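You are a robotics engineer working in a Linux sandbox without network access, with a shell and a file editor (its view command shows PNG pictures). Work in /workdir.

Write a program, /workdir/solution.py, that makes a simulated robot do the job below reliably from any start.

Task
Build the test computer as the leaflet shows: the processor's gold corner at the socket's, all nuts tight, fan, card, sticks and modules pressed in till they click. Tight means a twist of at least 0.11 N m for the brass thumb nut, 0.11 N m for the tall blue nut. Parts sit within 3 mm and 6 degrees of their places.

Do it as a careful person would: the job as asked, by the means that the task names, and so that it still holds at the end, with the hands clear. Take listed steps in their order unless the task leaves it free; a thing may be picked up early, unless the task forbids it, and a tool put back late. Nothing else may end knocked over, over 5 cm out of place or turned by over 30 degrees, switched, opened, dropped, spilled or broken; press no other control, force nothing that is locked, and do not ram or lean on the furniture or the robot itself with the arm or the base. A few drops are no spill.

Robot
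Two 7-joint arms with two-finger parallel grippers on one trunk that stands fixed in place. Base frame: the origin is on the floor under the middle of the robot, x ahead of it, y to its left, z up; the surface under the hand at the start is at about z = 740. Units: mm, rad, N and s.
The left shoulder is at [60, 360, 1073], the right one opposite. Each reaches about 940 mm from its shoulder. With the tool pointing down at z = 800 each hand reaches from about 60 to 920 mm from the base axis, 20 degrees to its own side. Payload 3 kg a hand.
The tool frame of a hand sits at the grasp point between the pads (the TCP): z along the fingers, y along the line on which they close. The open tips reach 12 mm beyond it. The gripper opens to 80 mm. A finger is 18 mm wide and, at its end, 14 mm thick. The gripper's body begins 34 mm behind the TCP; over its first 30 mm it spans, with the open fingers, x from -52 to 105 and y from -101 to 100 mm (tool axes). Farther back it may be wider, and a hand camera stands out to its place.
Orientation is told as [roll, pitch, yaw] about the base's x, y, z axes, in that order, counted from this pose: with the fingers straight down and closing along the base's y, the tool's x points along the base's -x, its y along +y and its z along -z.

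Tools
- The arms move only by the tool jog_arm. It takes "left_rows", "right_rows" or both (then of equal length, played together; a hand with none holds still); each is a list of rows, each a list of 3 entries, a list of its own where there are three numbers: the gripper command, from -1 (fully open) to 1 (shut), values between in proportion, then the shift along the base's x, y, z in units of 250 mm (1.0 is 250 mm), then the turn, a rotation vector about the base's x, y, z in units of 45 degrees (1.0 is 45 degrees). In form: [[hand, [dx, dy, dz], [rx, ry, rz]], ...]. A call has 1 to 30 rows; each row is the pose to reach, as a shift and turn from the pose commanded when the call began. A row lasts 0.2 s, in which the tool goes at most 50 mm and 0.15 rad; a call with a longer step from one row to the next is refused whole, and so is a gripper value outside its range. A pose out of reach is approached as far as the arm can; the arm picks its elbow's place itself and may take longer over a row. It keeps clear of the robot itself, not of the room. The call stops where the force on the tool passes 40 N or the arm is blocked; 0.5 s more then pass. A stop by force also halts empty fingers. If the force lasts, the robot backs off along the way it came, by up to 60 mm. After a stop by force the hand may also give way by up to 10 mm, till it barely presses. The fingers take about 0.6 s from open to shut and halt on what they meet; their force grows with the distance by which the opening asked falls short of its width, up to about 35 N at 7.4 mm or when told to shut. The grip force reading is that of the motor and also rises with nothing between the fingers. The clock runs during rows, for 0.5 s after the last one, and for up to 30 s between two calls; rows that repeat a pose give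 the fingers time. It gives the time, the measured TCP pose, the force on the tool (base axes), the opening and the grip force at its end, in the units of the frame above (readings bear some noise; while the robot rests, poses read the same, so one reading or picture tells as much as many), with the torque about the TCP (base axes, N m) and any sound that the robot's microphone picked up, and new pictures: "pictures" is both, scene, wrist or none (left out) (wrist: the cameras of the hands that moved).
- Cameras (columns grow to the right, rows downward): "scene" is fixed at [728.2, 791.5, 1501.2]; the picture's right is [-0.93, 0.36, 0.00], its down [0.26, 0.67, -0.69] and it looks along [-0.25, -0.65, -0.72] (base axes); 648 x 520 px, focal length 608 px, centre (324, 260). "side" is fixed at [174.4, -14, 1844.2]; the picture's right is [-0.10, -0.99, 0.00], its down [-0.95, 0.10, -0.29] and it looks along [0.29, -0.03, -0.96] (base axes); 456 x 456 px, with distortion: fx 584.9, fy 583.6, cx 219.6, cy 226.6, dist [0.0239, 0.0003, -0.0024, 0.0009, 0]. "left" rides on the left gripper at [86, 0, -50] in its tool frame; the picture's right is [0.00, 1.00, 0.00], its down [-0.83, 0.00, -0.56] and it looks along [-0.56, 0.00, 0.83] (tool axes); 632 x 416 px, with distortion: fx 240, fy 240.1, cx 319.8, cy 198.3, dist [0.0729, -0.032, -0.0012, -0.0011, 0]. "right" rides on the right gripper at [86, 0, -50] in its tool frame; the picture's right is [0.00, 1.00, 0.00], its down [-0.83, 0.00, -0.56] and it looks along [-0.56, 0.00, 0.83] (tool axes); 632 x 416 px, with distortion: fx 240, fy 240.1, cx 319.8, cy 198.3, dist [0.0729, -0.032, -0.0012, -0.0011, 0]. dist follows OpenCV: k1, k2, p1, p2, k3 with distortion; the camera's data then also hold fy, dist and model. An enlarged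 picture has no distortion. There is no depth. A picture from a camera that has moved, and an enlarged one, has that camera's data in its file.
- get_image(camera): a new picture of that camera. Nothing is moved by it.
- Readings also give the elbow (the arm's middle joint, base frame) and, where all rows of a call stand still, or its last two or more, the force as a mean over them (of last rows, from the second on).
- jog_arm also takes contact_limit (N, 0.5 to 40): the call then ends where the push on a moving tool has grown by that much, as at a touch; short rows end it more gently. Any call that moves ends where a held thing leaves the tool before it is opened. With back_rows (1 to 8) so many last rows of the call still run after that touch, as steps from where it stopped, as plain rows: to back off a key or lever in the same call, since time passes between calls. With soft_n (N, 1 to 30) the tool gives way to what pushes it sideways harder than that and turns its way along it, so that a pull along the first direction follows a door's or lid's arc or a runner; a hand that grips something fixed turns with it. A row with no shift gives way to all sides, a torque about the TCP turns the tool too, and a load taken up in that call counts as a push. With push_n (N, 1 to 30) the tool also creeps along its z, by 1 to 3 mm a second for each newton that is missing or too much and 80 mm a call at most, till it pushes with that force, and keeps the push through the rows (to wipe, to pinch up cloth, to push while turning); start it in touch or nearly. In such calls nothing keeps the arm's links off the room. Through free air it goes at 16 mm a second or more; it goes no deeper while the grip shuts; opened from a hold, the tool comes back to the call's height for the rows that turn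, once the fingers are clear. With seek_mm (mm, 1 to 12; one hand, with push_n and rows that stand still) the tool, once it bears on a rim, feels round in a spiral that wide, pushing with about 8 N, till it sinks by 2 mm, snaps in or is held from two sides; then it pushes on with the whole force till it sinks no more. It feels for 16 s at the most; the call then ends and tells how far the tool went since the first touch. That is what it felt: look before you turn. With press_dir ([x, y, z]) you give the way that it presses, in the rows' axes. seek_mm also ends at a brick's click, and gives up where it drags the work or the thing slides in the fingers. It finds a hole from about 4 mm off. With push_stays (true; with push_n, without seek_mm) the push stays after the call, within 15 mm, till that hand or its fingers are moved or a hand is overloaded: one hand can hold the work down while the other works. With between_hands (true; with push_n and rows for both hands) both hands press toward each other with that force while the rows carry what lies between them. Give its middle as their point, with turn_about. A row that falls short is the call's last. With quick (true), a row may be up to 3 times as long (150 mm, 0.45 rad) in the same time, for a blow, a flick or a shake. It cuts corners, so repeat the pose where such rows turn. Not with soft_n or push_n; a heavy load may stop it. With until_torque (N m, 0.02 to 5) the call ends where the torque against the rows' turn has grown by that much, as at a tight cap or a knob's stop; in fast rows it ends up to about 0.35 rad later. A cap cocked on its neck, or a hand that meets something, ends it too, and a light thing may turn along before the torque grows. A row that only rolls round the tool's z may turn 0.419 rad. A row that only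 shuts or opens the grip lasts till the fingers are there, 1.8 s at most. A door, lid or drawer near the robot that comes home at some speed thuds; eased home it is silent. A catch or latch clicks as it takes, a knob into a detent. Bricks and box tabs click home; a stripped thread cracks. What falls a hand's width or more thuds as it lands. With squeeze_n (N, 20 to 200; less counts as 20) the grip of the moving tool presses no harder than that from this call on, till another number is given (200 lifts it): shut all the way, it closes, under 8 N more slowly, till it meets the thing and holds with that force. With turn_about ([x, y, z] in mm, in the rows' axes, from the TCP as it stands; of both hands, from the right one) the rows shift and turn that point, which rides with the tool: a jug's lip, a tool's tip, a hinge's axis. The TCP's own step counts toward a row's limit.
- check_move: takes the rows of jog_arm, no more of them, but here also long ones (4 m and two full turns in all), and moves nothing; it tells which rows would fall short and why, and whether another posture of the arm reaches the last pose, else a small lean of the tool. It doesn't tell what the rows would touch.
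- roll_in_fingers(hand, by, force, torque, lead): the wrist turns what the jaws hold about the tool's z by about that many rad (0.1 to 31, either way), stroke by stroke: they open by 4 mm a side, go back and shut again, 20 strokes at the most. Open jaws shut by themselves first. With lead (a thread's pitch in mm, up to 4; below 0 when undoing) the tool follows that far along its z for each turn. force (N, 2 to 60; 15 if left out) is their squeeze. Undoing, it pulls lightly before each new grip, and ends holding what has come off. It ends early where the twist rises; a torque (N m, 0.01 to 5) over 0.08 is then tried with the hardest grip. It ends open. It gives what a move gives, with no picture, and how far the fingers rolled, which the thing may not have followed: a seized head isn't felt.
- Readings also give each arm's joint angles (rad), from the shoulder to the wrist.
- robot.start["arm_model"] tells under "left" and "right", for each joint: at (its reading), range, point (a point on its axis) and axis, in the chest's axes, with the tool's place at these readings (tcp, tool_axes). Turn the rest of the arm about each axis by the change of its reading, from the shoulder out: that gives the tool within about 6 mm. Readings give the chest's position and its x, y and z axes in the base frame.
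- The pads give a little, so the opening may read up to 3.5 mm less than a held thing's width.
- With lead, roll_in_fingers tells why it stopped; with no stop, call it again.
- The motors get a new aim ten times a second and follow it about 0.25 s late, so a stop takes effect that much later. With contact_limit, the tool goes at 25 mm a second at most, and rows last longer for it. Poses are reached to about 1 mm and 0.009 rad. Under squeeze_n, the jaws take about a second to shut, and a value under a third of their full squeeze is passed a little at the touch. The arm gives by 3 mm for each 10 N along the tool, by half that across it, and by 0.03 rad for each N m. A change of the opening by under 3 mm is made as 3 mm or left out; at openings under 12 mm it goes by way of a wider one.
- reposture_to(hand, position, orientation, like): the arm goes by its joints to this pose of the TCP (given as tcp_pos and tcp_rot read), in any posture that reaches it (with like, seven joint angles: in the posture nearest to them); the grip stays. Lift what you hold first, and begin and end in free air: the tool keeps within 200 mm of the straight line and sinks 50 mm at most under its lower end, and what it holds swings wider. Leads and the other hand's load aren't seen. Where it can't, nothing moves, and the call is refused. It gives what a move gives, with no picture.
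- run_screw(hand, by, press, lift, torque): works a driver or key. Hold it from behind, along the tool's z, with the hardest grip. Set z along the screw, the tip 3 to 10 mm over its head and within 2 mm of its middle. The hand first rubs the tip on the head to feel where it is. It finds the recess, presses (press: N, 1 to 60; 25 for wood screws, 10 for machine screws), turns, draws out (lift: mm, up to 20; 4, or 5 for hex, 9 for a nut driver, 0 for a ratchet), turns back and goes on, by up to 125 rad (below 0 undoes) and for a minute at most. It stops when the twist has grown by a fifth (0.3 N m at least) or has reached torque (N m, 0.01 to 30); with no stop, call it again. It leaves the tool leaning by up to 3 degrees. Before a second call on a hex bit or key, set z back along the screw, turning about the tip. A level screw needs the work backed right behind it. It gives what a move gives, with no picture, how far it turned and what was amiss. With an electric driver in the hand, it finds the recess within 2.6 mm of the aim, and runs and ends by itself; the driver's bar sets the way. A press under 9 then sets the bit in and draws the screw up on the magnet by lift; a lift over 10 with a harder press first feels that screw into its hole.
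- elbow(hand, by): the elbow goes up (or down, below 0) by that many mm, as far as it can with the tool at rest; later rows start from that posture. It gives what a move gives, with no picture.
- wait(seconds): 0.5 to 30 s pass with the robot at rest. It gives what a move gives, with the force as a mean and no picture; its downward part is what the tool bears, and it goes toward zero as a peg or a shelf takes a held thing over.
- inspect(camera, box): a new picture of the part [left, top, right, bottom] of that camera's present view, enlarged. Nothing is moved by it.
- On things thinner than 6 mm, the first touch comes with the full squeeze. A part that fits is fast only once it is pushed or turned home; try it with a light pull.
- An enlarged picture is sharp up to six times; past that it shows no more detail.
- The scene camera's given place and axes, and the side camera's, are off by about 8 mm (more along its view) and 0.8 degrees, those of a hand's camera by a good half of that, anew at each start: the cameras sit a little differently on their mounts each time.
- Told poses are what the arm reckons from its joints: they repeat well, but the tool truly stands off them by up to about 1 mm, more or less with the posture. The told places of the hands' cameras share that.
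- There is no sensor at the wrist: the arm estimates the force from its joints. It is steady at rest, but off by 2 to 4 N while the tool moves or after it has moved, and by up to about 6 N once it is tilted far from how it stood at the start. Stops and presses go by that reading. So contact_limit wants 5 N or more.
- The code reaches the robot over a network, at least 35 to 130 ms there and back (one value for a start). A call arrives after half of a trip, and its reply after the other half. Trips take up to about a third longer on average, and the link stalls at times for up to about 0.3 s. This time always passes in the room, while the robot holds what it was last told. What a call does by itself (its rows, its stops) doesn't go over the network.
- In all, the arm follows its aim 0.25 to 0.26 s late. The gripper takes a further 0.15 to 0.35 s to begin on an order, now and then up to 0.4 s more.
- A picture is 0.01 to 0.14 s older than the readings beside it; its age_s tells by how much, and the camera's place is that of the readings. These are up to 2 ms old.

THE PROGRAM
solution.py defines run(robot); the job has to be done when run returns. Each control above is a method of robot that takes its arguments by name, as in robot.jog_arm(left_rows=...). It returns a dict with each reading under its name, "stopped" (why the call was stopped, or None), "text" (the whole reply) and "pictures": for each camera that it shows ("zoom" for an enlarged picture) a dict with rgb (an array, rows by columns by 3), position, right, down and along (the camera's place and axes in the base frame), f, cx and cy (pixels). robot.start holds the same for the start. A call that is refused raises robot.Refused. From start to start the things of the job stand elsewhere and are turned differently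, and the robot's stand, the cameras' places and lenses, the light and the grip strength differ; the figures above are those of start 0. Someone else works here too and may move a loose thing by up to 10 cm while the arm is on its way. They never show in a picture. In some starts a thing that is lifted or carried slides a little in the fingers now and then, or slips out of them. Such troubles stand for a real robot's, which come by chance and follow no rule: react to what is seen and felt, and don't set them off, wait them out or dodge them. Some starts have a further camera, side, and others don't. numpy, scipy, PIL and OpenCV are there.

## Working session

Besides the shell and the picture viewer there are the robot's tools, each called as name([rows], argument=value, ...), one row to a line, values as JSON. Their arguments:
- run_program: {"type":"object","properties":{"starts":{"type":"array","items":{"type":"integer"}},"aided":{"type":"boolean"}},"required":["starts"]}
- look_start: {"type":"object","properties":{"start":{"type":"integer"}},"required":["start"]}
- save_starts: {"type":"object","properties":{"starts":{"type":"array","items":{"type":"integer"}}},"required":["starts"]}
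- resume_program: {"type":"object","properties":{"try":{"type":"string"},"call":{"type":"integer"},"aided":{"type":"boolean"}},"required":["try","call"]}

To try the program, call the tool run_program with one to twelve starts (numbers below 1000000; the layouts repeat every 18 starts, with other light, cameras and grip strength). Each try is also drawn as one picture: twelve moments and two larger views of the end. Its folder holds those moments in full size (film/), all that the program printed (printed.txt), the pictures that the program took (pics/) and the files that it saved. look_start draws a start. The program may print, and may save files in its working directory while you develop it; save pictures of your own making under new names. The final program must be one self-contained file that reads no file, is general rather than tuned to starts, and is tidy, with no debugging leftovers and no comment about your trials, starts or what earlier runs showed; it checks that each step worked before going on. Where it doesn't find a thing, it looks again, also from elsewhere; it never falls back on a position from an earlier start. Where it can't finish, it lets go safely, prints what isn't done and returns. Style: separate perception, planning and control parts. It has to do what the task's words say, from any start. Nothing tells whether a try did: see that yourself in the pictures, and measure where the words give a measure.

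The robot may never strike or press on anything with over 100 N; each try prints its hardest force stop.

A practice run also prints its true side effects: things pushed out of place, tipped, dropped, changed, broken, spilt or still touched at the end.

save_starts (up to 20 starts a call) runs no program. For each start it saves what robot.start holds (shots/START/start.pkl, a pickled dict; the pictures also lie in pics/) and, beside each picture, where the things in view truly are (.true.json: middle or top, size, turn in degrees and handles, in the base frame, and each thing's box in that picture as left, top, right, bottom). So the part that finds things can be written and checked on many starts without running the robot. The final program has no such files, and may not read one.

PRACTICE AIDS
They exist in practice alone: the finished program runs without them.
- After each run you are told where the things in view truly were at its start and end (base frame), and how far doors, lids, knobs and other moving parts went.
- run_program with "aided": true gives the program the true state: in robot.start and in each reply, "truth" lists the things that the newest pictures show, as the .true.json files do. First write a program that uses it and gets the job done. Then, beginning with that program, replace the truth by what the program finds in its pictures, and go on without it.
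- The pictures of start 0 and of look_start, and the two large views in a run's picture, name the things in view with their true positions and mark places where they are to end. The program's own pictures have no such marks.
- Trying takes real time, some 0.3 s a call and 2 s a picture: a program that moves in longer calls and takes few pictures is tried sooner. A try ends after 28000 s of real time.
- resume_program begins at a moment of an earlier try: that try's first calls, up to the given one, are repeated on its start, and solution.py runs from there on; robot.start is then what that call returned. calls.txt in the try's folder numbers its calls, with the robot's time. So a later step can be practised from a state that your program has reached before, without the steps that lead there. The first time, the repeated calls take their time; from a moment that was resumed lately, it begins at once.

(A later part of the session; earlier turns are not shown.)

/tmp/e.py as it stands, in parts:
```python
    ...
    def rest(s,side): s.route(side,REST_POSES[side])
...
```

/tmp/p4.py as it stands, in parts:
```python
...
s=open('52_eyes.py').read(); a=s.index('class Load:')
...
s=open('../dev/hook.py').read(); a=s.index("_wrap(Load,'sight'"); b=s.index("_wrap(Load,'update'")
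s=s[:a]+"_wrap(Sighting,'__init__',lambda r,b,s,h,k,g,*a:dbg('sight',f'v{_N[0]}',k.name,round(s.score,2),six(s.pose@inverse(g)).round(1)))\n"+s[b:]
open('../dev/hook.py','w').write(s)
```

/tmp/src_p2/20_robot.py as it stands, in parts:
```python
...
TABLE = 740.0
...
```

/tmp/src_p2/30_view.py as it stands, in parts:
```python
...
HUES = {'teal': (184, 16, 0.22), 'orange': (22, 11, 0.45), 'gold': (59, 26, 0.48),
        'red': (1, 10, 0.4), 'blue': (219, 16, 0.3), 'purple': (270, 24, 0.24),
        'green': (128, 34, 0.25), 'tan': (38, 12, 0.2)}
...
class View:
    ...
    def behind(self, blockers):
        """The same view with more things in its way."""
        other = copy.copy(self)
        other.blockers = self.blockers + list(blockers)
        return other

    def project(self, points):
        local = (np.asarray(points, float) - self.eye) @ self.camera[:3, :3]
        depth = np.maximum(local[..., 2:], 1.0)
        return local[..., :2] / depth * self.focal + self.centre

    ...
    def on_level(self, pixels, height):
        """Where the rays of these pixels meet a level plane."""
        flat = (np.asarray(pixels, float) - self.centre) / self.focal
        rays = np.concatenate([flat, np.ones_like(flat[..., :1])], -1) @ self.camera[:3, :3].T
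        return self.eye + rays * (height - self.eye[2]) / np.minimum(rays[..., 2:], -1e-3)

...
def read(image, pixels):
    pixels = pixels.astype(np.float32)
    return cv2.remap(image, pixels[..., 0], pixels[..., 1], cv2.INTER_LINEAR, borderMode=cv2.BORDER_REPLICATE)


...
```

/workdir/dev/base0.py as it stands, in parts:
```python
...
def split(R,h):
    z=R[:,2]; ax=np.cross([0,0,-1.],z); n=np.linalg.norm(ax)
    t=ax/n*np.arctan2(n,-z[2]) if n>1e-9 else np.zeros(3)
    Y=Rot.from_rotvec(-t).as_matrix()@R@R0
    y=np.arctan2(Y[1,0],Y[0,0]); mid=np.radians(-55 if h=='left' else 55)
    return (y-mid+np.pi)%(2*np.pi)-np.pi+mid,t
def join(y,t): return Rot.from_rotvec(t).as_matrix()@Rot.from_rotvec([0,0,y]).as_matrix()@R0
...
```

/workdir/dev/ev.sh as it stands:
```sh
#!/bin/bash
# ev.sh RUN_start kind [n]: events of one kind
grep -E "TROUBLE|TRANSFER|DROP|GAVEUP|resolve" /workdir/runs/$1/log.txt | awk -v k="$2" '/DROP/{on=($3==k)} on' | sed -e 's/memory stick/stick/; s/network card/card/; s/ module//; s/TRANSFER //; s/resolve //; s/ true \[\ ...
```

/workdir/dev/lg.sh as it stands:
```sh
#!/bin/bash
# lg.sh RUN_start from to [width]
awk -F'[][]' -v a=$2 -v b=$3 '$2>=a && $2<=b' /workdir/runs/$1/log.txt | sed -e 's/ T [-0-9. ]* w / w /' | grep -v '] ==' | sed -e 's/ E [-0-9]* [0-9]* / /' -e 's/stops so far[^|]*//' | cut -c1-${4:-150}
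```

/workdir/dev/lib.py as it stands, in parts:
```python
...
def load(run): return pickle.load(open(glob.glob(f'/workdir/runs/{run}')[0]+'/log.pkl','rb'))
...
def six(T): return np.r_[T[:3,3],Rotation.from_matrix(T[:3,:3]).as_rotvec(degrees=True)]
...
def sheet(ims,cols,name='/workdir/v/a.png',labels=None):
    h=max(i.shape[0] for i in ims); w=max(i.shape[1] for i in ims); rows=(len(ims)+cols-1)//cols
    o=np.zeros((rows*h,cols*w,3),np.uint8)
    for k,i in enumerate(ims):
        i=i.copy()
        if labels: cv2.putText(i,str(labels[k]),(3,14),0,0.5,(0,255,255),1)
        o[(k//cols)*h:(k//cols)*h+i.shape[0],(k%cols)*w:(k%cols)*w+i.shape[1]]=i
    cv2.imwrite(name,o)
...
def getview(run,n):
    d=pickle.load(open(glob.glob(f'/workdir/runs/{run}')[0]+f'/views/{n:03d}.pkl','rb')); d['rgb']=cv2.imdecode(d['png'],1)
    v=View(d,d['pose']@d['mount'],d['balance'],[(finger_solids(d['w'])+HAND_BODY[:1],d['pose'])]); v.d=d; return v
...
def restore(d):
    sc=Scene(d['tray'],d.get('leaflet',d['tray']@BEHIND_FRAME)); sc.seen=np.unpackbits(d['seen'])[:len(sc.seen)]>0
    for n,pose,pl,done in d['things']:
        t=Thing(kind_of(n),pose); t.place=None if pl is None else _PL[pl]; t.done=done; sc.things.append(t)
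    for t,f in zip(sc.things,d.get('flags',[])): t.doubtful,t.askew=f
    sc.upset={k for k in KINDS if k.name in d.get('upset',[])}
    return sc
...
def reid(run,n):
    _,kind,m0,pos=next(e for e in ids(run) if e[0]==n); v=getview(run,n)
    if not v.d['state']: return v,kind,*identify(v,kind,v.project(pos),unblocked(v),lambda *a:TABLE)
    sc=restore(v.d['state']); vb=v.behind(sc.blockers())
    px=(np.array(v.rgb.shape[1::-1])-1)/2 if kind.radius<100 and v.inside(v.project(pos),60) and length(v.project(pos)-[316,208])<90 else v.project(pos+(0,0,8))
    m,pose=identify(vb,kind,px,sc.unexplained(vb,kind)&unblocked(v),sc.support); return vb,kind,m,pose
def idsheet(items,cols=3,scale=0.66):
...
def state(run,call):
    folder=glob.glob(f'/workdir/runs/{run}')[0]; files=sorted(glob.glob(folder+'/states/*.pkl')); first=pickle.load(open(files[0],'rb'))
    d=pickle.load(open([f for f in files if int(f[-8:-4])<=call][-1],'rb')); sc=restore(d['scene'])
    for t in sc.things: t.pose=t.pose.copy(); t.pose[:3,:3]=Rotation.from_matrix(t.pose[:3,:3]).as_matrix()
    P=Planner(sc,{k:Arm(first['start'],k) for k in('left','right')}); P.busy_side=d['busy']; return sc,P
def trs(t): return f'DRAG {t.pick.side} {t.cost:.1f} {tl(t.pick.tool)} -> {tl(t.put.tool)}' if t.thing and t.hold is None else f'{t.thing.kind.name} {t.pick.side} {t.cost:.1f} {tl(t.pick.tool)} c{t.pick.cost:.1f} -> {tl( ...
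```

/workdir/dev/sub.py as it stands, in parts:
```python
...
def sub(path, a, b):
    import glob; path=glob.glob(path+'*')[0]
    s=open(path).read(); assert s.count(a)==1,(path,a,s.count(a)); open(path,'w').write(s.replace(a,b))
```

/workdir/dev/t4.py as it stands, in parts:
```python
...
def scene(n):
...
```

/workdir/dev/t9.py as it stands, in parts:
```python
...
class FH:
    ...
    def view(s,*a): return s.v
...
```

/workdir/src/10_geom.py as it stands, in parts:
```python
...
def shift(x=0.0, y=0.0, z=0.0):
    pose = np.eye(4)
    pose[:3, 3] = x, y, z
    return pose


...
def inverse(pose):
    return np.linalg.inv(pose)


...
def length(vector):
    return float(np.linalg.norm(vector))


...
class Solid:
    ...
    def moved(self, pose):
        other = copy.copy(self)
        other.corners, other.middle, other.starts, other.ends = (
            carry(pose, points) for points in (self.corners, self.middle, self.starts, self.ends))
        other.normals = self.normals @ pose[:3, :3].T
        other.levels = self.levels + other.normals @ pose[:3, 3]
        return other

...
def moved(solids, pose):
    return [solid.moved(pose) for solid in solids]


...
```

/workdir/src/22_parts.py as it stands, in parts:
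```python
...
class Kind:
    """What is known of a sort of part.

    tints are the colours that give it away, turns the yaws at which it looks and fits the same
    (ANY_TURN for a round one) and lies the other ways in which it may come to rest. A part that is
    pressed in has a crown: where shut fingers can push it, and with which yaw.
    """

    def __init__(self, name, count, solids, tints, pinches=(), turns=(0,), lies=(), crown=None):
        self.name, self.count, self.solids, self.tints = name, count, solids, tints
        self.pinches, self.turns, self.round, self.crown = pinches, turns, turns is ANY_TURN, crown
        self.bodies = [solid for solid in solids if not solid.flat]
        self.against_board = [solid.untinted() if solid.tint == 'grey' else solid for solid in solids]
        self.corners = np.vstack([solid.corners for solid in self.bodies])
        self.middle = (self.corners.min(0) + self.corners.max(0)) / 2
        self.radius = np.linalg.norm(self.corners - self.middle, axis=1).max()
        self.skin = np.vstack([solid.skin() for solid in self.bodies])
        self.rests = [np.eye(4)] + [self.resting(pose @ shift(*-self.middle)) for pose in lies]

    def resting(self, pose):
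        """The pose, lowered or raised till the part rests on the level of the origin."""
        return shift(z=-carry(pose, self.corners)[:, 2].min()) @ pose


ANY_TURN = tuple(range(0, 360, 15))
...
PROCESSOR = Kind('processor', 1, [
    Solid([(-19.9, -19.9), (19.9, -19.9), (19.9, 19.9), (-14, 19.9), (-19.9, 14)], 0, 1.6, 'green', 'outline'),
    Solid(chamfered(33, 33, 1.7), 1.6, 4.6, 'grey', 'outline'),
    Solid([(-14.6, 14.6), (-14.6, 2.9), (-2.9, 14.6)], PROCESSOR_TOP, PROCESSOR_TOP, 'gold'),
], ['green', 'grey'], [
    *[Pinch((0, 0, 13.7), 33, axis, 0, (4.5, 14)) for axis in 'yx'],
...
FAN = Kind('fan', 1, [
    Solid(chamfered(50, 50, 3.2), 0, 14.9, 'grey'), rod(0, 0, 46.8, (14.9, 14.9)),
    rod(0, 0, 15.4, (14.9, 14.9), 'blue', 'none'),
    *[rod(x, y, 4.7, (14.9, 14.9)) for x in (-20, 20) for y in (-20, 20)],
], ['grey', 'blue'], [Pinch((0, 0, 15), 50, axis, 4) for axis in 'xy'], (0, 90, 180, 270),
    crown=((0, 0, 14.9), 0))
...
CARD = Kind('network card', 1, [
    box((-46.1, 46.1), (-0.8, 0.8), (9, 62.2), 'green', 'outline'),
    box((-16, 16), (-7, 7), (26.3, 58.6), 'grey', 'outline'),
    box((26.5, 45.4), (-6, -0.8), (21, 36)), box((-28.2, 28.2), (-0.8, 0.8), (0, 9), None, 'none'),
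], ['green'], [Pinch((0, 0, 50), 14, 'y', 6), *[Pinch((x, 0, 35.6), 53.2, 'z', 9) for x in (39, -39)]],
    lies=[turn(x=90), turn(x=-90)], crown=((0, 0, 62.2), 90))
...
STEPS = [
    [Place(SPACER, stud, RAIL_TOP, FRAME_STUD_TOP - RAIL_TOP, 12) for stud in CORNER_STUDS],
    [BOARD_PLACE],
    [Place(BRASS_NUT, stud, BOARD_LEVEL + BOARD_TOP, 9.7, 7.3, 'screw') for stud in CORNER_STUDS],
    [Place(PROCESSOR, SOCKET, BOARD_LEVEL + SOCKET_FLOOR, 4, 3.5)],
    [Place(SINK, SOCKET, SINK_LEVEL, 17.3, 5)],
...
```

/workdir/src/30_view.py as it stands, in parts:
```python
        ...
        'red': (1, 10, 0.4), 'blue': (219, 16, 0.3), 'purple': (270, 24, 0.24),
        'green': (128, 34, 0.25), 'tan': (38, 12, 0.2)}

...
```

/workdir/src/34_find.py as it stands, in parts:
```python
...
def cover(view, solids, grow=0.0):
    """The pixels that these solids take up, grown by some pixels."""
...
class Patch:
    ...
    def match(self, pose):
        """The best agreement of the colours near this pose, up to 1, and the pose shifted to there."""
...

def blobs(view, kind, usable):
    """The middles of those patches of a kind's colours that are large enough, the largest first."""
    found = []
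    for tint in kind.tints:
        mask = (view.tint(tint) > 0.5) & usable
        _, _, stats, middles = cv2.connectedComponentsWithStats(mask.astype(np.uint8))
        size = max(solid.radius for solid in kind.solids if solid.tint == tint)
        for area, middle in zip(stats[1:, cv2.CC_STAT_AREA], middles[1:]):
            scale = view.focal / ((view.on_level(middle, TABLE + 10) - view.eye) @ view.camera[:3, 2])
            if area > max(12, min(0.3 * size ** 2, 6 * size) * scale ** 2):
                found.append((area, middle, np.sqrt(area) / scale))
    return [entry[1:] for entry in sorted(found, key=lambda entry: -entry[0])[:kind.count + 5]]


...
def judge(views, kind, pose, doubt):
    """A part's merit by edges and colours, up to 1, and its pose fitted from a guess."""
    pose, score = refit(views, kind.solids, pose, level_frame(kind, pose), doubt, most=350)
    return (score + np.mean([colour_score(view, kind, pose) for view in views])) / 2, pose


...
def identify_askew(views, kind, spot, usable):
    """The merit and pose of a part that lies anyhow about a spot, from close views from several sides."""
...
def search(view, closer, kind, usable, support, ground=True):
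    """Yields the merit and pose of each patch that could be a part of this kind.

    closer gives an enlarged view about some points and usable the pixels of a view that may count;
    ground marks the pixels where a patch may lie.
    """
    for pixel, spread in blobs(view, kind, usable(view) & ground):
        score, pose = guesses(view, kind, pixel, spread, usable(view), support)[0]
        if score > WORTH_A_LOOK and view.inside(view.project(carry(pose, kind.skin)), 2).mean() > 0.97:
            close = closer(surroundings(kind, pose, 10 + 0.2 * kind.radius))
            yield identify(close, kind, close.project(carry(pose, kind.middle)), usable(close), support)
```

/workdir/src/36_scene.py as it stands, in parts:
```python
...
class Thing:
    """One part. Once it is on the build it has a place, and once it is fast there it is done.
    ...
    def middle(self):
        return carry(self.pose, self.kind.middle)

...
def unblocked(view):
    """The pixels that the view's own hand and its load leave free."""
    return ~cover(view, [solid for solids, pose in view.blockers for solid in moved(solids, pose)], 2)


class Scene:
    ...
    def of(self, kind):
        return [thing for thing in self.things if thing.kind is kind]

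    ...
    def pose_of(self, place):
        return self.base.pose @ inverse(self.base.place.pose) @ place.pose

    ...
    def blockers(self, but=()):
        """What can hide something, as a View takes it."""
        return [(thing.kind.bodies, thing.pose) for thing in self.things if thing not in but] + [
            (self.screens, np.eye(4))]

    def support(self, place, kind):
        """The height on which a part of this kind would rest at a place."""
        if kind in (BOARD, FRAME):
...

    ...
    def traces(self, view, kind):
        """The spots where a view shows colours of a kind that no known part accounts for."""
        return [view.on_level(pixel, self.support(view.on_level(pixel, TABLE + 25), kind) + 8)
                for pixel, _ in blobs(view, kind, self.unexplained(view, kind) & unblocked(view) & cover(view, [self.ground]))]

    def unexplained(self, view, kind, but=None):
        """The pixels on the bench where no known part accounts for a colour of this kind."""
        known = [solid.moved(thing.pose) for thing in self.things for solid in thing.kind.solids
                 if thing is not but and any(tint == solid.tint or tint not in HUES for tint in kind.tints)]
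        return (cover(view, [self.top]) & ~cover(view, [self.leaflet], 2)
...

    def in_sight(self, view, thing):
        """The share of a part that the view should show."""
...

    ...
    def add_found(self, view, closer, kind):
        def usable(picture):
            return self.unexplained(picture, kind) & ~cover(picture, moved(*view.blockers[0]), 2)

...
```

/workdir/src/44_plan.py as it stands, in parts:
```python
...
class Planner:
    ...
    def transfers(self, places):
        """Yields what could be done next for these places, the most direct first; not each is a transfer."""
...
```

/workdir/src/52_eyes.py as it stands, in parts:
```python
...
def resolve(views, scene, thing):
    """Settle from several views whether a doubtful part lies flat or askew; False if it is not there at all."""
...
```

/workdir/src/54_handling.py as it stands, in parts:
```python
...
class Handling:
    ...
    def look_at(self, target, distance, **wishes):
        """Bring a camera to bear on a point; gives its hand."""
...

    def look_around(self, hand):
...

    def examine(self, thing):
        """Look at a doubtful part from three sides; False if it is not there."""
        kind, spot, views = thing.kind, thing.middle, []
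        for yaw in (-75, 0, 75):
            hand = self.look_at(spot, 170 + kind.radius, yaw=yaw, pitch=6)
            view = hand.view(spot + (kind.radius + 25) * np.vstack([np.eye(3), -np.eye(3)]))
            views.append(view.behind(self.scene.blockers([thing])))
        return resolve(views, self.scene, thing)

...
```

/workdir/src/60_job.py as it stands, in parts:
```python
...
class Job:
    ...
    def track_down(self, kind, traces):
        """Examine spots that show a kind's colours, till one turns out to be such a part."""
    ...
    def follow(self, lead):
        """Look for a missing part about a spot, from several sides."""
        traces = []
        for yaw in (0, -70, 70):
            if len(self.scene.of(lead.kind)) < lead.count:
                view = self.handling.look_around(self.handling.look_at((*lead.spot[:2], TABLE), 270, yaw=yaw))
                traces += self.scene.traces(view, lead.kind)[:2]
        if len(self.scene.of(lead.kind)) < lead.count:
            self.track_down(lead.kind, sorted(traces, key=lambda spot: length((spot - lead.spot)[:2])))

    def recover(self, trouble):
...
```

View /workdir/v/a.png

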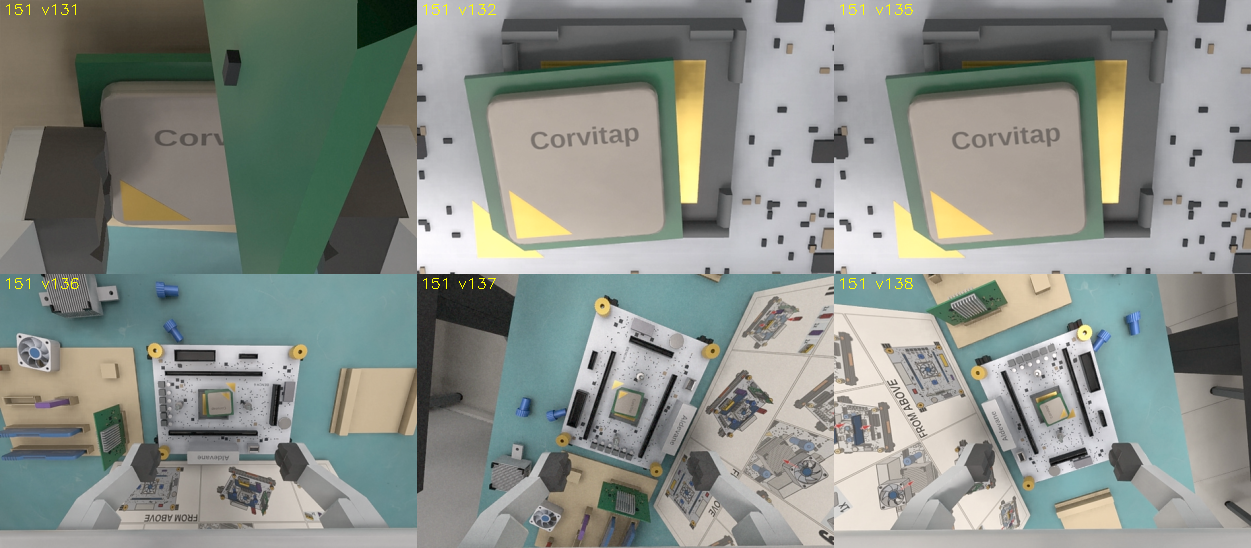

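```bash
cd /workdir && for d in runs/02[0-8]_* runs/01[5-9]_*; do [ -f $d/log.txt ] && awk -v d=$(basename $d) '/TRANSFER/{k=$3" "$4; t=$0} /left the tool/{print d, k, substr($0,1,60), $(NF-6), $(NF-7)}' $d/log.txt; done; grep -c TRANSFER runs/02[0-8]_*/log.txt runs/01[5-9]_*/log.txt | awk -F: '{s+=$2} END{print s, NR}'; grep -n "usable\|unexplained\|unblocked" src/*.py | grep -v "^src/34\|^src/36"
```

```text
022_start72 mainboard left [188] l  28r g0  > 604.5 336.9 841.8 | 3.0 -3.5 -37.9 | F -1 15: row
024_start91 fan right [625] r  16r g0  > 581.2 -253.5 865.8 | 0.1 3.7 22.3 | F 2 - 7: row
024_start91 purple module [784] r  13r g0  > 594.4 -167.1 856.2 | 0.1 -2.4 -0.2 | F 0  7: row
024_start94 brass nut [335] l  4r g0  > 496.2 175.5 774.1 | -0.2 0.1 -75.0 | F -0  4: row
024_start94 brass nut [424] l  10r g0  > 515.5 121.9 835.3 | -0.5 0.0 -168.7 | F - 5: row
024_start95 brass nut [375] l  8r g0  > 471.0 163.7 783.2 | 0.1 4.0 -30.0 | F -0 - 1: row
024_start97 brass nut [253] r  18r g0  > 461.4 14.9 844.3 | 0.2 -0.3 129.5 | F 0 1 4: row
025_start102 mainboard left [113] l  26r g0  > 611.4 290.3 846.7 | 0.1 0.7 -13.4 | F 1 0 3: row
025_start102 heat sink [465] r  13r g0  > 508.4 -359.8 835.4 | -0.2 0.1 101.1 | F - 2: row
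025_start105 brass nut [266] r  13r g0  > 544.5 23.4 850.4 | 0.2 0.0 69.1 | F 1 -1  5: row
025_start98 spacer left [118] l  11r g0  > 586.1 236.0 830.0 | -0.1 4.0 -27.4 | F 1  7: row
026_start125 memory stick [329] r  14r g0  > 761.5 -222.9 862.0 | 0.0 0.1 90.1 | F 1 0 4: row
027_start109 network card [473] r  28r g0  > 672.8 -271.4 847.1 | 1.1 -0.3 118.6 | F - 3: row
027_start109 network card [497] r  17r g0  > 657.5 -211.6 842.5 | 0.5 -0.1 60.1 | F -1 3: row
027_start110 network card [590] r  3r g0  > 629.9 -251.4 760.7 | 0.1 -0.3 29.8 | F 3 - 1: row
027_start110 network card [642] r  4r g0  > 640.2 -244.4 773.0 | 0.0 -15.0 -159.9 | F  4: row
027_start111 processor right [245] r  2r g0  > 522.4 -209.8 828.8 | 0.0 0.1 0.0 | F 1 0 - 2: row
027_start111 memory stick [470] r  14r g0  > 583.9 -262.7 885.0 | -0.5 3.5 89.4 | F 1  8: row
027_start111 network card [599] r  3r g0  > 581.4 -249.6 761.9 | -0.1 0.0 30.2 | F 1 2 1: row
027_start112 network card [781] r  22r g0  > 679.5 -103.6 862.7 | -2.3 2.3 129.3 | F 1 9: row
027_start112 red module [824] r  16r g0  > 616.1 -334.7 876.6 | 9.8 9.2 177.1 | F 2  3: row
027_start123 purple module [1275] r  4r g0  > 629.0 -285.3 774.2 | 0.2 -2.1 128.3 | F - 4: row
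027_start143 heat sink [263] r  11r g0  > 532.7 -232.9 854.6 | 0.1 20.1 98.6 | F 1  4: row
027_start143 purple module [900] l  4r g0  > 622.9 62.5 849.1 | -1.1 -7.0 -3.3 | F -0 0 4: row
027_start143 yellow module [926] r  18r g0  > 540.7 -276.1 1014.7 | 5.2 -29.6 53.7 | F  17: row
028_start151 processor right [409] r  4r g0  > 529.4 -258.9 784.2 | 0.0 0.2 6.1 | F 0 3 0 4: row
028_start151 processor right [434] r  10r g0  > 574.3 -87.9 842.1 | -0.1 0.2 179.2 | F 0  10: row
028_start161 mainboard left [160] l  23r g0  > 651.1 321.1 842.7 | 4.3 -2.7 -93.0 | F 0  8: row
028_start161 heat sink [475] r  11r g0  > 665.5 -0.0 864.1 | -0.1 0.2 89.3 | F -1 - 11: row
028_start161 yellow module [882] r  4r g0  > 567.4 -420.0 770.2 | -0.2 -6.0 -26.9 | F - 4: row
1092 59
src/52_eyes.py:33:    def usable(view):
src/52_eyes.py:34:        return scene.unexplained(view, kind, thing) & ~cover(view, moved(*view.blockers[0]), 2)
src/52_eyes.py:39:    fits = [identify_askew(views, kind, thing.middle, usable), judge(views, kind, thing.pose, (3,) * 6)]
```

```bash
cd /workdir && cat src/50_* src/20_* dev/sub.py
```

```text
# ---------------------------------------------------------------------------
# Control: one hand and its camera
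# ---------------------------------------------------------------------------

# How far the arm gives under a downward push, in mm for each N, and the share of that by which it skids outward.
GIVE, SKID = 0.5, 0.18


class Link:
    """The connection to the robot, with its newest readings and a count of the clicks it has heard."""

    def __init__(self, robot):
        self.robot = robot
        self.readings = dict(robot.start)
        self.clicks = 0

    def call(self, control, **arguments):
        try:
            reply = getattr(self.robot, control)(**arguments)
        except self.robot.Refused as refusal:
            raise Trouble(f'{control} was refused: {refusal}') from refusal
        self.readings.update(reply)
        self.clicks += any('heard' in line and ('snap' in line or 'click' in line) for line in reply['text'].split('\n'))
        return reply


class Hand:
    """Moves one hand, works its fingers and takes its pictures."""

    def __init__(self, link, side):
        self.link, self.side = link, side
        self.arm = Arm(link.robot.start, side)
        self.opening = OPEN
        self.aim = self.pose
        self.swaying = False
        self.mount = CAMERA_MOUNT
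        self.balance = np.ones(3)
        self.lens = link.robot.start['pictures'].get(side) or link.call('get_image', camera=side)['pictures'][side]

    def reading(self, name):
        return np.array(self.link.readings[f'{self.side}_{name}'], float)

    @property
    def pose(self):
        pose = shift(*self.reading('tcp_pos'))
        pose[:3, :3] = Rotation.from_euler('xyz', self.reading('tcp_rot')).as_matrix()
        return pose @ DOWNWARD

    @property
    def position(self):
        return self.reading('tcp_pos')

    @property
    def width(self):
        return float(self.reading('grip_width'))

    @property
    def joints(self):
        return self.reading('joint angles')

    def jog(self, poses, openings=None, trim=0.0, **options):
        """Pass through these poses in one call, and keep track of what the arm now aims at.

        trim is the share of the miss at the end that later moves make up for.
        """
        openings = openings or [self.opening] * len(poses)
        self.opening, self.swaying = openings[-1], True
        rows = [[float(1 - opening / 40), ((pose[:3, 3] - self.aim[:3, 3]) / 250).tolist(),
                 (turn_between(self.aim, pose) / 45).tolist()] for pose, opening in zip(poses, openings)]
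        reply = self.link.call('jog_arm', **{f'{self.side}_rows': rows}, pictures='none', **options)
        wanted, miss = poses[-1], self.position - poses[-1][:3, 3]
        yielded = reply['stopped'] or {'push_n', 'soft_n'} & set(options)
        if yielded or (trim and length(miss) > 3):
            self.aim = self.pose
        else:
            self.aim = placed(turn(*trim * turn_between(wanted, self.pose)) @ wanted, wanted[:3, 3] + trim * miss)
        return reply

    def go(self, *targets, step=40.0, **options):
        """Move straight from one target to the next; gives the last reply."""
        stops = [self.aim, *targets]
        poses = [pose for start, end in zip(stops, stops[1:]) for pose in self.arm.way(start, end, step)]
        while True:
            reply = self.jog(poses[:28], trim=0.25, **options)
            if reply['stopped'] or len(poses) <= 28:
                return reply
            poses = self.arm.way(self.aim, poses[28], step) + poses[29:]

    def push_way(self, force):
        """The way to aim a push that is to act straight down."""
        return unit(-UP - SKID * (force > 15) * unit((self.position - self.arm.points[0]) * (1, 1, 0)))

    def seek(self, force):
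        """Feel round for a hole under what the hand holds, and push it in."""
        self.jog([self.aim] * 2, push_n=force, seek_mm=3, press_dir=self.push_way(force).tolist())

    def press(self, force):
        """Bear down on what the tool touches, and ease off again."""
        start, way = self.aim, self.push_way(force)
        if not self.jog([start] * 8, push_n=force, press_dir=way.tolist())['stopped']:
            depth = start[2, 3] - self.position[2] + GIVE * self.reading('ft_force')[2]
            self.aim = shift(*depth * way) @ start
        self.go(*[shift(z=6) @ start] * 2, step=8)
        self.aim = self.pose

    def take_posture(self, pose, joints):
        """Go to a pose by the joints, if the robot finds a way; else the arm stays as it is."""
        angles = Rotation.from_matrix((pose @ DOWNWARD)[:3, :3]).as_euler('xyz')
        with contextlib.suppress(Trouble):
            self.link.call('reposture_to', hand=self.side, position=pose[:3, 3].tolist(), orientation=angles.tolist(),
                           like=np.asarray(joints).tolist())
            self.aim, self.swaying = self.pose, True

    def set_fingers(self, opening, **options):
        self.opening = float(np.clip(opening, 0, OPEN))
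        return self.jog([self.aim] * 3, **options)

    def settle(self):
        if self.swaying:
            self.link.call('wait', seconds=0.6)
            self.swaying = False

    def snap(self, points=None):
        """A picture enlarged about these points, or else the camera's whole view."""
        self.settle()
        rows, columns = self.lens['rgb'].shape[:2]
        frame = np.array([0, 0, columns, rows])
        if points is not None:
            pixels = View(self.lens, self.pose @ self.mount).project(points)
            low, high = np.clip(pixels.min(0), 0, frame[2:]), np.clip(pixels.max(0), 0, frame[2:])
            half = frame[2:] / 2 * np.clip(((high - low) / frame[2:]).max(), 1 / 6, 1)
            middle = np.clip((low + high) / 2, half, frame[2:] - half)
            frame = np.r_[middle - half, middle + half]
        reply = self.link.call('inspect', camera=self.side, box=[int(round(value)) for value in frame])
        return reply['pictures']['zoom']

    def view(self, points=None, load=None):
        """A view in the base frame; load is what the hand holds, as solids and their pose in the tool."""
        self.settle()
        blockers = [(finger_solids(self.width) + HAND_BODY[:1], self.pose)]
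        if load:
            blockers.append((load[0], self.pose @ load[1]))
        return View(self.snap(points), self.pose @ self.mount, self.balance, blockers)

    def calibrate(self):
        """Find where the camera sits on the hand, from pictures of the fingers."""
        sights = []
        for opening, sides in ((14, (0,)), (OPEN, (-1, 1))):
            self.set_fingers(opening)
            self.settle()
            for side in sides:
                middle = np.array([0, side * (self.width / 2 + 10), -4])
                picture = self.snap(carry(self.pose, middle + [(0, -42, 0), (0, 42, 0)]))
                sights.append((View(picture, CAMERA_MOUNT), finger_seams(self.width)))
        self.mount, self.balance, score = fit_camera(sights)
        return score


# ---------------------------------------------------------------------------
# Shapes: the hand
# ---------------------------------------------------------------------------

TABLE = 740.0
OPEN = 80.0
FINGER_TIP = 12.0
CAMERA_MOUNT = shift(86, 0, -50) @ turn(y=-34.25) @ turn(z=90)
# Outlines in (y, z) become prisms along x in this frame.
ALONG_X = np.array([[0, 0, 1, 0], [1, 0, 0, 0], [0, 1, 0, 0], [0, 0, 0, 1.0]])
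# Outlines in (z, x) become prisms along y in this frame.
ALONG_Y = np.array([[0, 1, 0, 0], [0, 0, 1, 0], [1, 0, 0, 0], [0, 0, 0, 1.0]])

# Crisp edges of one finger, with y counted outward from its pad's face.
FINGER_SEAMS = [((7, 1.5, 11), (7, 12.5, 11)), ((9, 9.42, -4.6), (9, 9.42, 6.4)),
                ((9, 14.32, -4.6), (9, 14.32, 6.4)), ((-9, 0.7, -5.54), (-9, 7, -5.54)),
                ((8, 8.02, -6.19), (-8, 8.02, -6.19)), ((9.04, 15.64, -6.15), (9.93, 21.72, -16.65)),
                ((-8.83, 7.97, -6.15), (-9.9, 15.19, -18.65)), ((-9, 0.12, -5.1), (-9, 0.12, 0.4))]
SHANK_OUTLINE = [(8, -6), (15.6, -6), (27, -25), (27, -35), (14, -35)]
PALM_OUTLINE = [(-93, -34), (93, -34), (101, -44), (104, -108), (-104, -108), (-101, -44)]
HAND_BODY = [Solid(PALM_OUTLINE, -19.5, 19.5, at=ALONG_X), box((-53, -20), (-18, 18), (-90, -44)),
             box((70, 109), (-17, 17), (-82, -47)), box((20, 75), (-8, 8), (-100, -68)),
             box((-26, 26), (-70, 70), (-100, -60)), rod(0, 0, 110, (-210, -105))]


def finger_seams(width):
    return [Seam(*[(x, side * (y + width / 2), z) for x, y, z in seam]) for seam in FINGER_SEAMS for side in (-1, 1)]


def finger_solids(width):
    solids = []
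    for side in (-1, 1):
        solids.append(box((-9, 9), (side * width / 2, side * (width / 2 + 14.3)), (-6, FINGER_TIP)))
        solids.append(Solid([(side * (y + width / 2), z) for y, z in SHANK_OUTLINE], -10.5, 10.5, at=ALONG_X))
    return solids


def tool_pose(position, yaw=0.0, pitch=0.0):
    """The tool pointing down, turned by yaw; a pitch brings its camera's view nearer to straight down."""
    return shift(*position) @ turn(z=yaw) @ turn(y=pitch) @ DOWNWARD


import os; os.chdir('/workdir/src')
def sub(path, a, b):
    import glob; path=glob.glob(path+'*')[0]
    s=open(path).read(); assert s.count(a)==1,(path,a,s.count(a)); open(path,'w').write(s.replace(a,b))
```

```bash
cd /workdir && cat > dev/t12.py <<'E'
# are processor / fan found by hue alone in the search views?
exec(open('/workdir/dev/lib.py').read())
for d in sorted(glob.glob('/workdir/runs/02[458]_*')):
    run=d.split('/')[-1]; files=sorted(glob.glob(d+'/states/*.pkl'))
    if not files: continue
    sc=restore(pickle.load(open(files[0],'rb'))['scene']); call=int(files[0][-8:-4]); out=[]
    V=[]
    for n in range(1,60):
        v=getview(run,n)
        if v.d['call']>call: break
        if v.d['tag']=='look_around': V.append((n,v))
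    for k,h in((PROCESSOR,'green'),(FAN,'blue')):
        if not sc.of(k): out.append('none'); continue
        th=sc.of(k)[0]; old=k.tints; r=[]
        for n,v in V:
            if sc.in_sight(v,th)>0.3:
                px=v.project(th.middle); s=''
                for t in(h,'grey'):
                    k.tints=[t]; b=blobs(v,k,sc.unexplained(v,k,th)&unblocked(v))
                    dd=[length(v.on_level(p,th.middle[2])-th.middle) for p,_ in b]
                    s+=f'{t[:3]}{min(dd+[99]):.0f} '
                r.append(s)
        k.tints=old; out.append('|'.join(r))
    print(run[-7:],' ## '.join(out))
E
python3 dev/t12.py
```

```text
start90 gre99 gre3 |gre99 gre1 |gre13 gre4  ## blu1 gre9 |blu5 gre25 |blu10 gre43 
start91 gre99 gre3 |gre99 gre1 |gre16 gre3  ## blu2 gre1 |blu5 gre2 |blu7 gre5 
start92 gre99 gre3 |gre99 gre3 |gre18 gre4  ## blu1 gre1 |blu6 gre3 |blu9 gre4 
start93 gre99 gre3 |gre99 gre1 |gre16 gre3  ## blu2 gre1 |blu5 gre2 |blu10 gre2 
start94 gre99 gre3 |gre99 gre0 |gre18 gre1  ## blu2 gre2 |blu4 gre2 |blu6 gre1 
start95 gre99 gre3 |gre99 gre1 |gre17 gre3  ## blu2 gre1 |blu5 gre2 |blu10 gre10 
start96 gre99 gre2 |gre99 gre1 |gre14 gre3  ## blu2 gre1 |blu6 gre2 |blu11 gre6 
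start97 gre99 gre1 |gre99 gre3 |gre19 gre3  ## blu1 gre17 |blu5 gre25 |blu10 gre33 
tart100 gre99 gre4 |gre99 gre2 |gre14 gre4  ## blu2 gre2 |blu3 gre1 |blu8 gre2 
tart101 gre99 gre3 |gre99 gre1 |gre14 gre4  ## blu2 gre4 |blu4 gre15 |blu9 gre20 
tart102 gre99 gre2 |gre99 gre1 |gre21 gre1  ## blu2 gre1 |blu5 gre2 |blu7 gre1 
tart103 gre99 gre3 |gre99 gre2 |gre19 gre2  ## blu1 gre22 |blu5 gre28 |blu99 gre78 
tart104 gre99 gre3 |gre99 gre1 |gre16 gre3  ## blu2 gre1 |blu5 gre2 |blu9 gre2 
tart105 gre99 gre2 |gre99 gre0 |gre16 gre3  ## blu1 gre11 |blu5 gre23 |blu7 gre27 
tart106 gre99 gre2 |gre99 gre1 |gre22 gre0  ## blu2 gre1 |blu5 gre2 |blu7 gre1 
tart107 gre99 gre3 |gre99 gre1 |gre16 gre3  ## blu1 gre8 |blu5 gre25 |blu10 gre30 
start98 gre99 gre3 |gre99 gre1 |gre14 gre4  ## blu2 gre5 |blu5 gre22 |blu10 gre23 
start99 gre99 gre3 |gre99 gre0 |gre18 gre3  ## blu2 gre1 |blu4 gre2 |blu8 gre2 
tart144 gre99 gre3 |gre99 gre3 |gre13 gre4  ## blu1 gre10 |blu5 gre25 |blu8 gre48 
tart145 gre99 gre3 |gre99 gre1 |gre12 gre5  ## blu2 gre1 |blu5 gre2 |blu10 gre3 
tart146 gre99 gre2 |gre99 gre0 |gre18 gre2  ## blu1 gre1 |blu5 gre2 |blu10 gre3 
tart147 gre99 gre2 |gre99 gre2 |gre20 gre3  ## blu2 gre1 |blu4 gre2 |blu10 gre2 
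tart148 gre99 gre4 |gre99 gre3 |gre19 gre2  ## blu2 gre1 |blu5 gre2 |blu8 gre2 
tart149 gre99 gre3 |gre99 gre2 |gre17 gre6  ## blu2 gre1 |blu5 gre1 |blu13 gre3 
tart150 gre99 gre2 |gre99 gre1 |gre14 gre4  ## blu1 gre1 |blu5 gre2 |blu9 gre11 
tart151 gre99 gre2 |gre99 gre2 |gre19 gre2  ## blu1 gre13 |blu5 gre24 |blu8 gre36 
tart152 gre99 gre2 |gre99 gre4 |gre99 gre2  ## blu2 gre4 |blu5 gre20 |blu15 gre23 
tart154 gre99 gre4 |gre99 gre4 |gre18 gre4  ## blu2 gre1 |blu5 gre2 |blu10 gre3 
tart159 gre99 gre3 |gre8 gre3 |gre14 gre3  ## blu1 gre9 |blu5 gre18 |blu9 gre28 
tart161 gre99 gre4 |gre99 gre2 |gre14 gre3  ## blu1 gre7 |blu5 gre25 |blu10 gre35 
```

```bash
cd /workdir && cp -r src /tmp/src_p3 && cat > /tmp/e1.py <<'E'
exec(open('/workdir/dev/sub.py').read())
sub('34','''def blobs(view, kind, usable):
    """The middles of those patches of a kind's colours that are large enough, the largest first."""
    found = []
    for tint in kind.tints:''','''def blobs(view, kind, tints, usable):
    """The middles of those patches of these colours that are large enough for a kind, the largest first."""
    found = []
    for tint in tints:''')
sub('34','blobs(view, kind, usable(view) & ground)','blobs(view, kind, kind.tints, usable(view) & ground)')
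sub('36','''        return [view.on_level(pixel, self.support(view.on_level(pixel, TABLE + 25), kind) + 8)
                for pixel, _ in blobs(view, kind, self.unexplained(view, kind) & unblocked(view) & cover(view, [self.ground]))]

    def unexplained(self, view, kind, but=None):
        """The pixels on the bench where no known part accounts for a colour of this kind."""
        known = [solid.moved(thing.pose) for thing in self.things for solid in thing.kind.solids
                 if thing is not but and any(tint == solid.tint or tint not in HUES for tint in kind.tints)]''',
'''        free = unblocked(view) & cover(view, [self.ground])
        return [view.on_level(pixel, self.support(view.on_level(pixel, TABLE + 25), kind) + 8) for tint in kind.tints
                for pixel, _ in blobs(view, kind, [tint], self.unexplained(view, [tint]) & free)]

    def unexplained(self, view, tints, but=None):
        """The pixels on the bench where no known part accounts for one of these colours."""
        known = [solid.moved(thing.pose) for thing in self.things for solid in thing.kind.solids
                 if thing is not but and any(tint == solid.tint or tint not in HUES for tint in tints)]''')
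sub('36','self.unexplained(picture, kind)','self.unexplained(picture, kind.tints)')
sub('52','scene.unexplained(view, kind, thing)','scene.unexplained(view, kind.tints[:1], thing)')
sub('22',"['grey', 'blue']","['blue', 'grey']")
sub('22',"tints are the colours that give it away, turns the yaws at which it looks and fits the same\n    (ANY_TURN for a round one) and lies the other ways in which it may come to rest. A part that is\n    pressed in has a crown: where shut fingers can push it, and with which yaw.",
"tints are the colours that give it away, the surest first; turns are the yaws at which it looks and\n    fits the same (ANY_TURN for a round one) and lies the other ways in which it may come to rest.\n    A part that is pressed in has a crown: where shut fingers can push it, and with which yaw.")
E
python3 /tmp/e1.py; sed -i 's/sc.unexplained(vb,kind)/sc.unexplained(vb,kind.tints)/' dev/lib.py
cat > /tmp/t.py <<'E'
exec(open('/workdir/dev/lib.py').read())
run='028_start151'; V=[]
for n in (136,137,138):
    v=getview(run,n); sc=restore(v.d['state']); print(n,[t.round() for t in sc.traces(v,PROCESSOR)]); V.append(v.behind(sc.blockers()))
spot=sc.traces(V[0],PROCESSOR)[0]
th=Thing(PROCESSOR,shift(*spot-PROCESSOR.middle)); V.append(getview(run,135).behind(sc.blockers()))
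print(resolve(V[1:],sc,th),th.askew,six(inverse(sc.pose_of(STEPS[3][0]))@th.pose))
E
python3 /tmp/t.py
```

```text
136 [array([578., 187., 752.]), array([ 525., -240.,  753.])]
137 [array([581., -72., 793.]), array([ 600., -218.,  748.])]
138 [array([ 577., -225.,  748.]), array([570., 148., 748.])]
False False [  1.75 274.06 -44.76  -0.07  -0.02   0.71]
```

```bash
cd /workdir && cat > /tmp/t.py <<'E'
exec(open('/workdir/dev/lib.py').read())
run='028_start151'; V=[]
for n in (136,137,138,134,135):
    v=getview(run,n); sc=restore(getview(run,136).d['state']); print(n,[t.round() for t in sc.traces(v,PROCESSOR)]); V.append(v.behind(sc.blockers()))
spot=sc.traces(V[1],PROCESSOR)[0]
th=Thing(PROCESSOR,shift(*spot-PROCESSOR.middle))
print(resolve(V[1:4],sc,th),th.askew,six(inverse(sc.pose_of(STEPS[3][0]))@th.pose))
print(resolve(V[1:],sc,th),th.askew,six(inverse(sc.pose_of(STEPS[3][0]))@th.pose))
s2,P=state(run,445); s2.things.append(th)
for t in P.transfers(STEPS[3]): print(trs(t))
E
python3 /tmp/t.py
```

```text
136 [array([578., 187., 752.]), array([ 525., -240.,  753.])]
137 [array([581., -72., 793.]), array([ 600., -218.,  748.])]
138 [array([ 577., -225.,  748.]), array([570., 148., 748.])]
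134 [array([586., -82., 793.])]
135 [array([586., -82., 793.])]
False True [  43.97 -129.85  -88.64   15.01   20.64  -91.02]
False False [  57.44 -143.44  -43.25   -0.07   -0.02    3.76]
none
none
none
```

```bash
cd /workdir && cat > /tmp/t.py <<'E'
exec(open('/workdir/dev/lib.py').read())
run='028_start151'; V=[]; ims=[]
sc=restore(getview(run,136).d['state'])
for n in (137,134,135):
    v=getview(run,n); V.append(v.behind(sc.blockers()))
    u=sc.unexplained(v,['green'])&~cover(v,moved(*v.blockers[0]),2)
    ims.append(cv2.resize(np.dstack([u*80,v.tint('green')*255,v.tint('grey')*120]).astype('u1'),None,fx=.66,fy=.66))
sheet(ims,3)
v=getview(run,135); v.tint('green'); h,s,val=v._tints['hsv']
for p in((200,115),(380,200),(100,230),(250,365)): print(v.rgb[p[1],p[0]],h[p[1],p[0]],s[p[1],p[0]])
print(identify_askew(V,PROCESSOR,np.array([581.,-72,793]),lambda v:np.ones(v.rgb.shape[:2])))
E
python3 /tmp/t.py
```

```text
[55.85 81.44 65.45] 140.85934 0.30648953
[46.71 65.55 52.56] 138.10136 0.2902536
[81.24 97.33 84.3 ] 131.1856 0.16544183
[ 95.45 117.2   99.17] 128.44643 0.16942172
(np.float64(0.5127646381494746), array([[  1.  ,  -0.08,  -0.01, 569.7 ],
       [  0.08,   1.  ,   0.01, -78.67],
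       [  0.01,  -0.01,   1.  , 792.22],
       [  0.  ,   0.  ,   0.  ,   1.  ]]))
```

```bash
cd /workdir && cat > /tmp/t.py <<'E'
exec(open('/workdir/dev/lib.py').read())
for k in (PROCESSOR,CARD):
  R=[]
  for d in sorted(glob.glob('/workdir/runs/02[458]_*')):
    run=d.split('/')[-1]
    for l in open(d+'/log.txt'):
        m=re.match(r'\[\d+\] (again|seated) v(\d+) '+k.name,l)
        if not m: continue
        row=[m[1]=='again']
        for least in (0.25,0.2,0.16):
            HUES['green']=(128,34,least); v=getview(run,int(m[2])); sc=restore(v.d['state'])
            if not sc.of(k): break
            th=sc.of(k)[0]; v=v.behind(sc.blockers([th]))
            row.append(judge([v],k,th.pose,(3,3,0,0,0,3))[0])
        else: R.append(row)
  R=np.array(R)
  for a in(1,0): print(k.name,a,len(R[R[:,0]==a]),*[np.percentile(R[R[:,0]==a][:,1:],p,axis=0) for p in(0,10,50)])
E
python3 /tmp/t.py
```

```text
processor 1 27 [0.63 0.65 0.65] [0.7 0.7 0.7] [0.73 0.73 0.73]
processor 0 27 [-0.05 -0.05 -0.05] [0.13 0.13 0.13] [0.69 0.69 0.69]
network card 1 22 [0.4  0.42 0.44] [0.43 0.45 0.46] [0.51 0.52 0.53]
network card 0 31 [0.33 0.36 0.37] [0.36 0.39 0.4 ] [0.43 0.45 0.47]
```

```bash
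cd /workdir && cat > /tmp/e1.py <<'E'
exec(open('/workdir/dev/sub.py').read())
sub('30',"(128, 34, 0.25)","(128, 34, 0.18)")
sub('60','''        traces = []
        for yaw in (0, -70, 70):
            if len(self.scene.of(lead.kind)) < lead.count:
                view = self.handling.look_around(self.handling.look_at((*lead.spot[:2], TABLE), 270, yaw=yaw))
                traces += self.scene.traces(view, lead.kind)[:2]
        if len(self.scene.of(lead.kind)) < lead.count:
            self.track_down(lead.kind, sorted(traces, key=lambda spot: length((spot - lead.spot)[:2])))
''','''        spot, traces = np.r_[lead.spot[:2], self.scene.support(lead.spot, lead.kind)], []
        for yaw in (0, -70, 70):
            if len(self.scene.of(lead.kind)) < lead.count:
                hand = self.handling.look_at(spot, 270, yaw=yaw)
                for view in self.handling.look_around(hand), hand.view(spot + 60 * STAR):
                    traces += self.scene.traces(view, lead.kind)[:2]
        if len(self.scene.of(lead.kind)) < lead.count:
            self.track_down(lead.kind, sorted(traces, key=lambda trace: length(trace - spot)))
''')
sub('54','np.vstack([np.eye(3), -np.eye(3)])','STAR')
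sub('34','np.vstack([np.eye(3), -np.eye(3)])','STAR')
E
python3 /tmp/e1.py; grep -n "^UP\|^DOWNWARD" -A1 src/10*; dev/ev.sh 027_start110 mem 14;  dev/lg.sh 027_start110 486 505 170; dev/ev.sh 027_start123 mem 14
```

```text
5:UP = np.array([0.0, 0.0, 1.0])
6:DOWNWARD = np.diag([-1.0, 1.0, -1.0, 1.0])
7-
[471] DROP mem 12
[475] TROUBLE stick slipped out of fingers
[489] stick True flat [ 711.3 -336.9 769.7] tilt 23 true [([712.0, -337.0, 771.0], 24)]
[489] stick right 5.8 (706,-388,783 y-269 p4) -> (578,-91,815 y90 p-0) PLACE [ 0. -52. 28.]
[494] TROUBLE fingers met something at stick
[506] stick True flat [ 711.4 -337. 769.3] tilt 25 true [([712.0, -337.0, 771.0], 25)]
[506] stick right 11.9 (706,-388,783 y-269 p4) -> (578,-91,815 y90 p-0) PLACE [ 0. -52. 28.]
[511] TROUBLE fingers met something at stick
[521] stick True flat [ 711.8 -336.7 769. ] tilt 25 true [([712.0, -337.0, 771.0], 25)]
[521] stick right 12.2 (707,-388,782 y-269 p22) -> (578,-91,815 y90 p20) PLACE [ 0. -52. 28.]
[526] TROUBLE fingers met something at stick
[536] stick True flat [ 712. -336.8 768.9] tilt 25 true [([712.0, -337.0, 771.0], 25)]
[536] stick right 18.2 (707,-388,782 y-269 p4) -> (578,-91,815 y90 p-0) PLACE [ 0. -52. 28.]
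[541] TROUBLE fingers met something at stick
[487] r  11r g80  > 703.5 -367.3 913.2 | -0.1 6.2 74.8 | F 0 -1 2 w 80.0 
[489] askew v159 memory stick 0.72 [ 717.9 -338.1 754. -4.1 -22.8 -0.2]
[489] resolve memory stick True flat [ 711.3 -336.9 769.7] tilt 23 true [([712.0, -337.0, 771.0], 24)]
[489] TRANSFER memory stick right 5.8 (706,-388,783 y-269 p4) -> (578,-91,815 y90 p-0) PLACE [ 0. -52. 28.]
[490] r  5r g31  > 705.9 -386.9 848.1 | -22.9 3.8 88.8 | F 2 0 2 w 31.0 
[492] again v160 memory stick True 0.67 d [0.2 0.9 0. ] [-0. 0. -0.1]
[493] r  3r g15  > 705.9 -387.1 809.2 | -22.7 3.8 88.7 | F 1 -1 1 w 15.0 
[494] r  8r g15 contact=10 > 706.7 -387.4 803.5 | -22.7 3.8 88.7 | F 2 -2 2 w 15.0 row 4: TOUCH
[494] TROUBLE the fingers met something at the memory stick
[495] r  5r g15 contact=15 > 705.8 -387.4 847.9 | -22.7 3.8 88.7 | F 1 -0 1 w 15.0 
[496] r  8r g80  > 599.7 -160.0 1010.2 | -0.2 0.4 89.8 | F 1 -2 0 w 79.7 
[497] r reposture_to  positio=[600.0, -160.0, 1010.0] orienta=[0.0, 0.0, -0.3827850300283878] like=[0.3547293981095266, 0.14670036168456252, -3.0936799543017504e-05, 2.04
[498] r  9r g80  > 702.7 -304.2 920.5 | -0.1 6.1 -74.7 | F 0 -1 2 w 79.7 
[501] r  11r g80  > 679.2 -336.1 921.2 | -0.1 6.1 0.4 | F 1 0 2 w 79.7 
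[504] r  11r g80  > 702.7 -367.7 920.9 | 0.0 6.0 75.1 | F 0 -1 1 w 79.7 
[641] DROP mem 45
[645] TROUBLE stick slipped out of fingers
[659] stick True ASKEW [ 747.1 -336. 752.5] tilt 59
[659] DRAG ASIDE stick right 55.7 (747,-336,774 y60 p0) -> (747,-381,774 y60 p0)
[677] stick True ASKEW [ 746.8 -378.2 752.8] tilt 64
[677] stick right 15.2 (747,-435,754 y90 p-0) -> (521,-249,764 y90 p0) ASIDE ROUGH [ -1.3 -57.1 18.3]
[702] stick True flat [ 528.7 -192.1 743.3] tilt 90
[702] stick right 7.6 (536,-152,753 y80 p2) -> (628,-90,816 y-90 p0) PLACE HANDOVER [-9.7 40.3 17. ]
[753] TROUBLE stick is not in its place
[771] stick True flat [634.8 -35.9 804.9] tilt 26
[771] stick left 22.6 (642,19,820 y-89 p-28) -> (627,17,821 y-90 p-32) PLACE [-0. 55.2 33.1]
[777] TROUBLE fingers met something at stick
[790] stick True ASKEW [635.4 -35.7 804.7] tilt 27
[790] stick left 34.6 (643,20,820 y-90 p-34) -> (627,17,820 y-90 p-40) PLACE [-0. 55.9 32.6]
```

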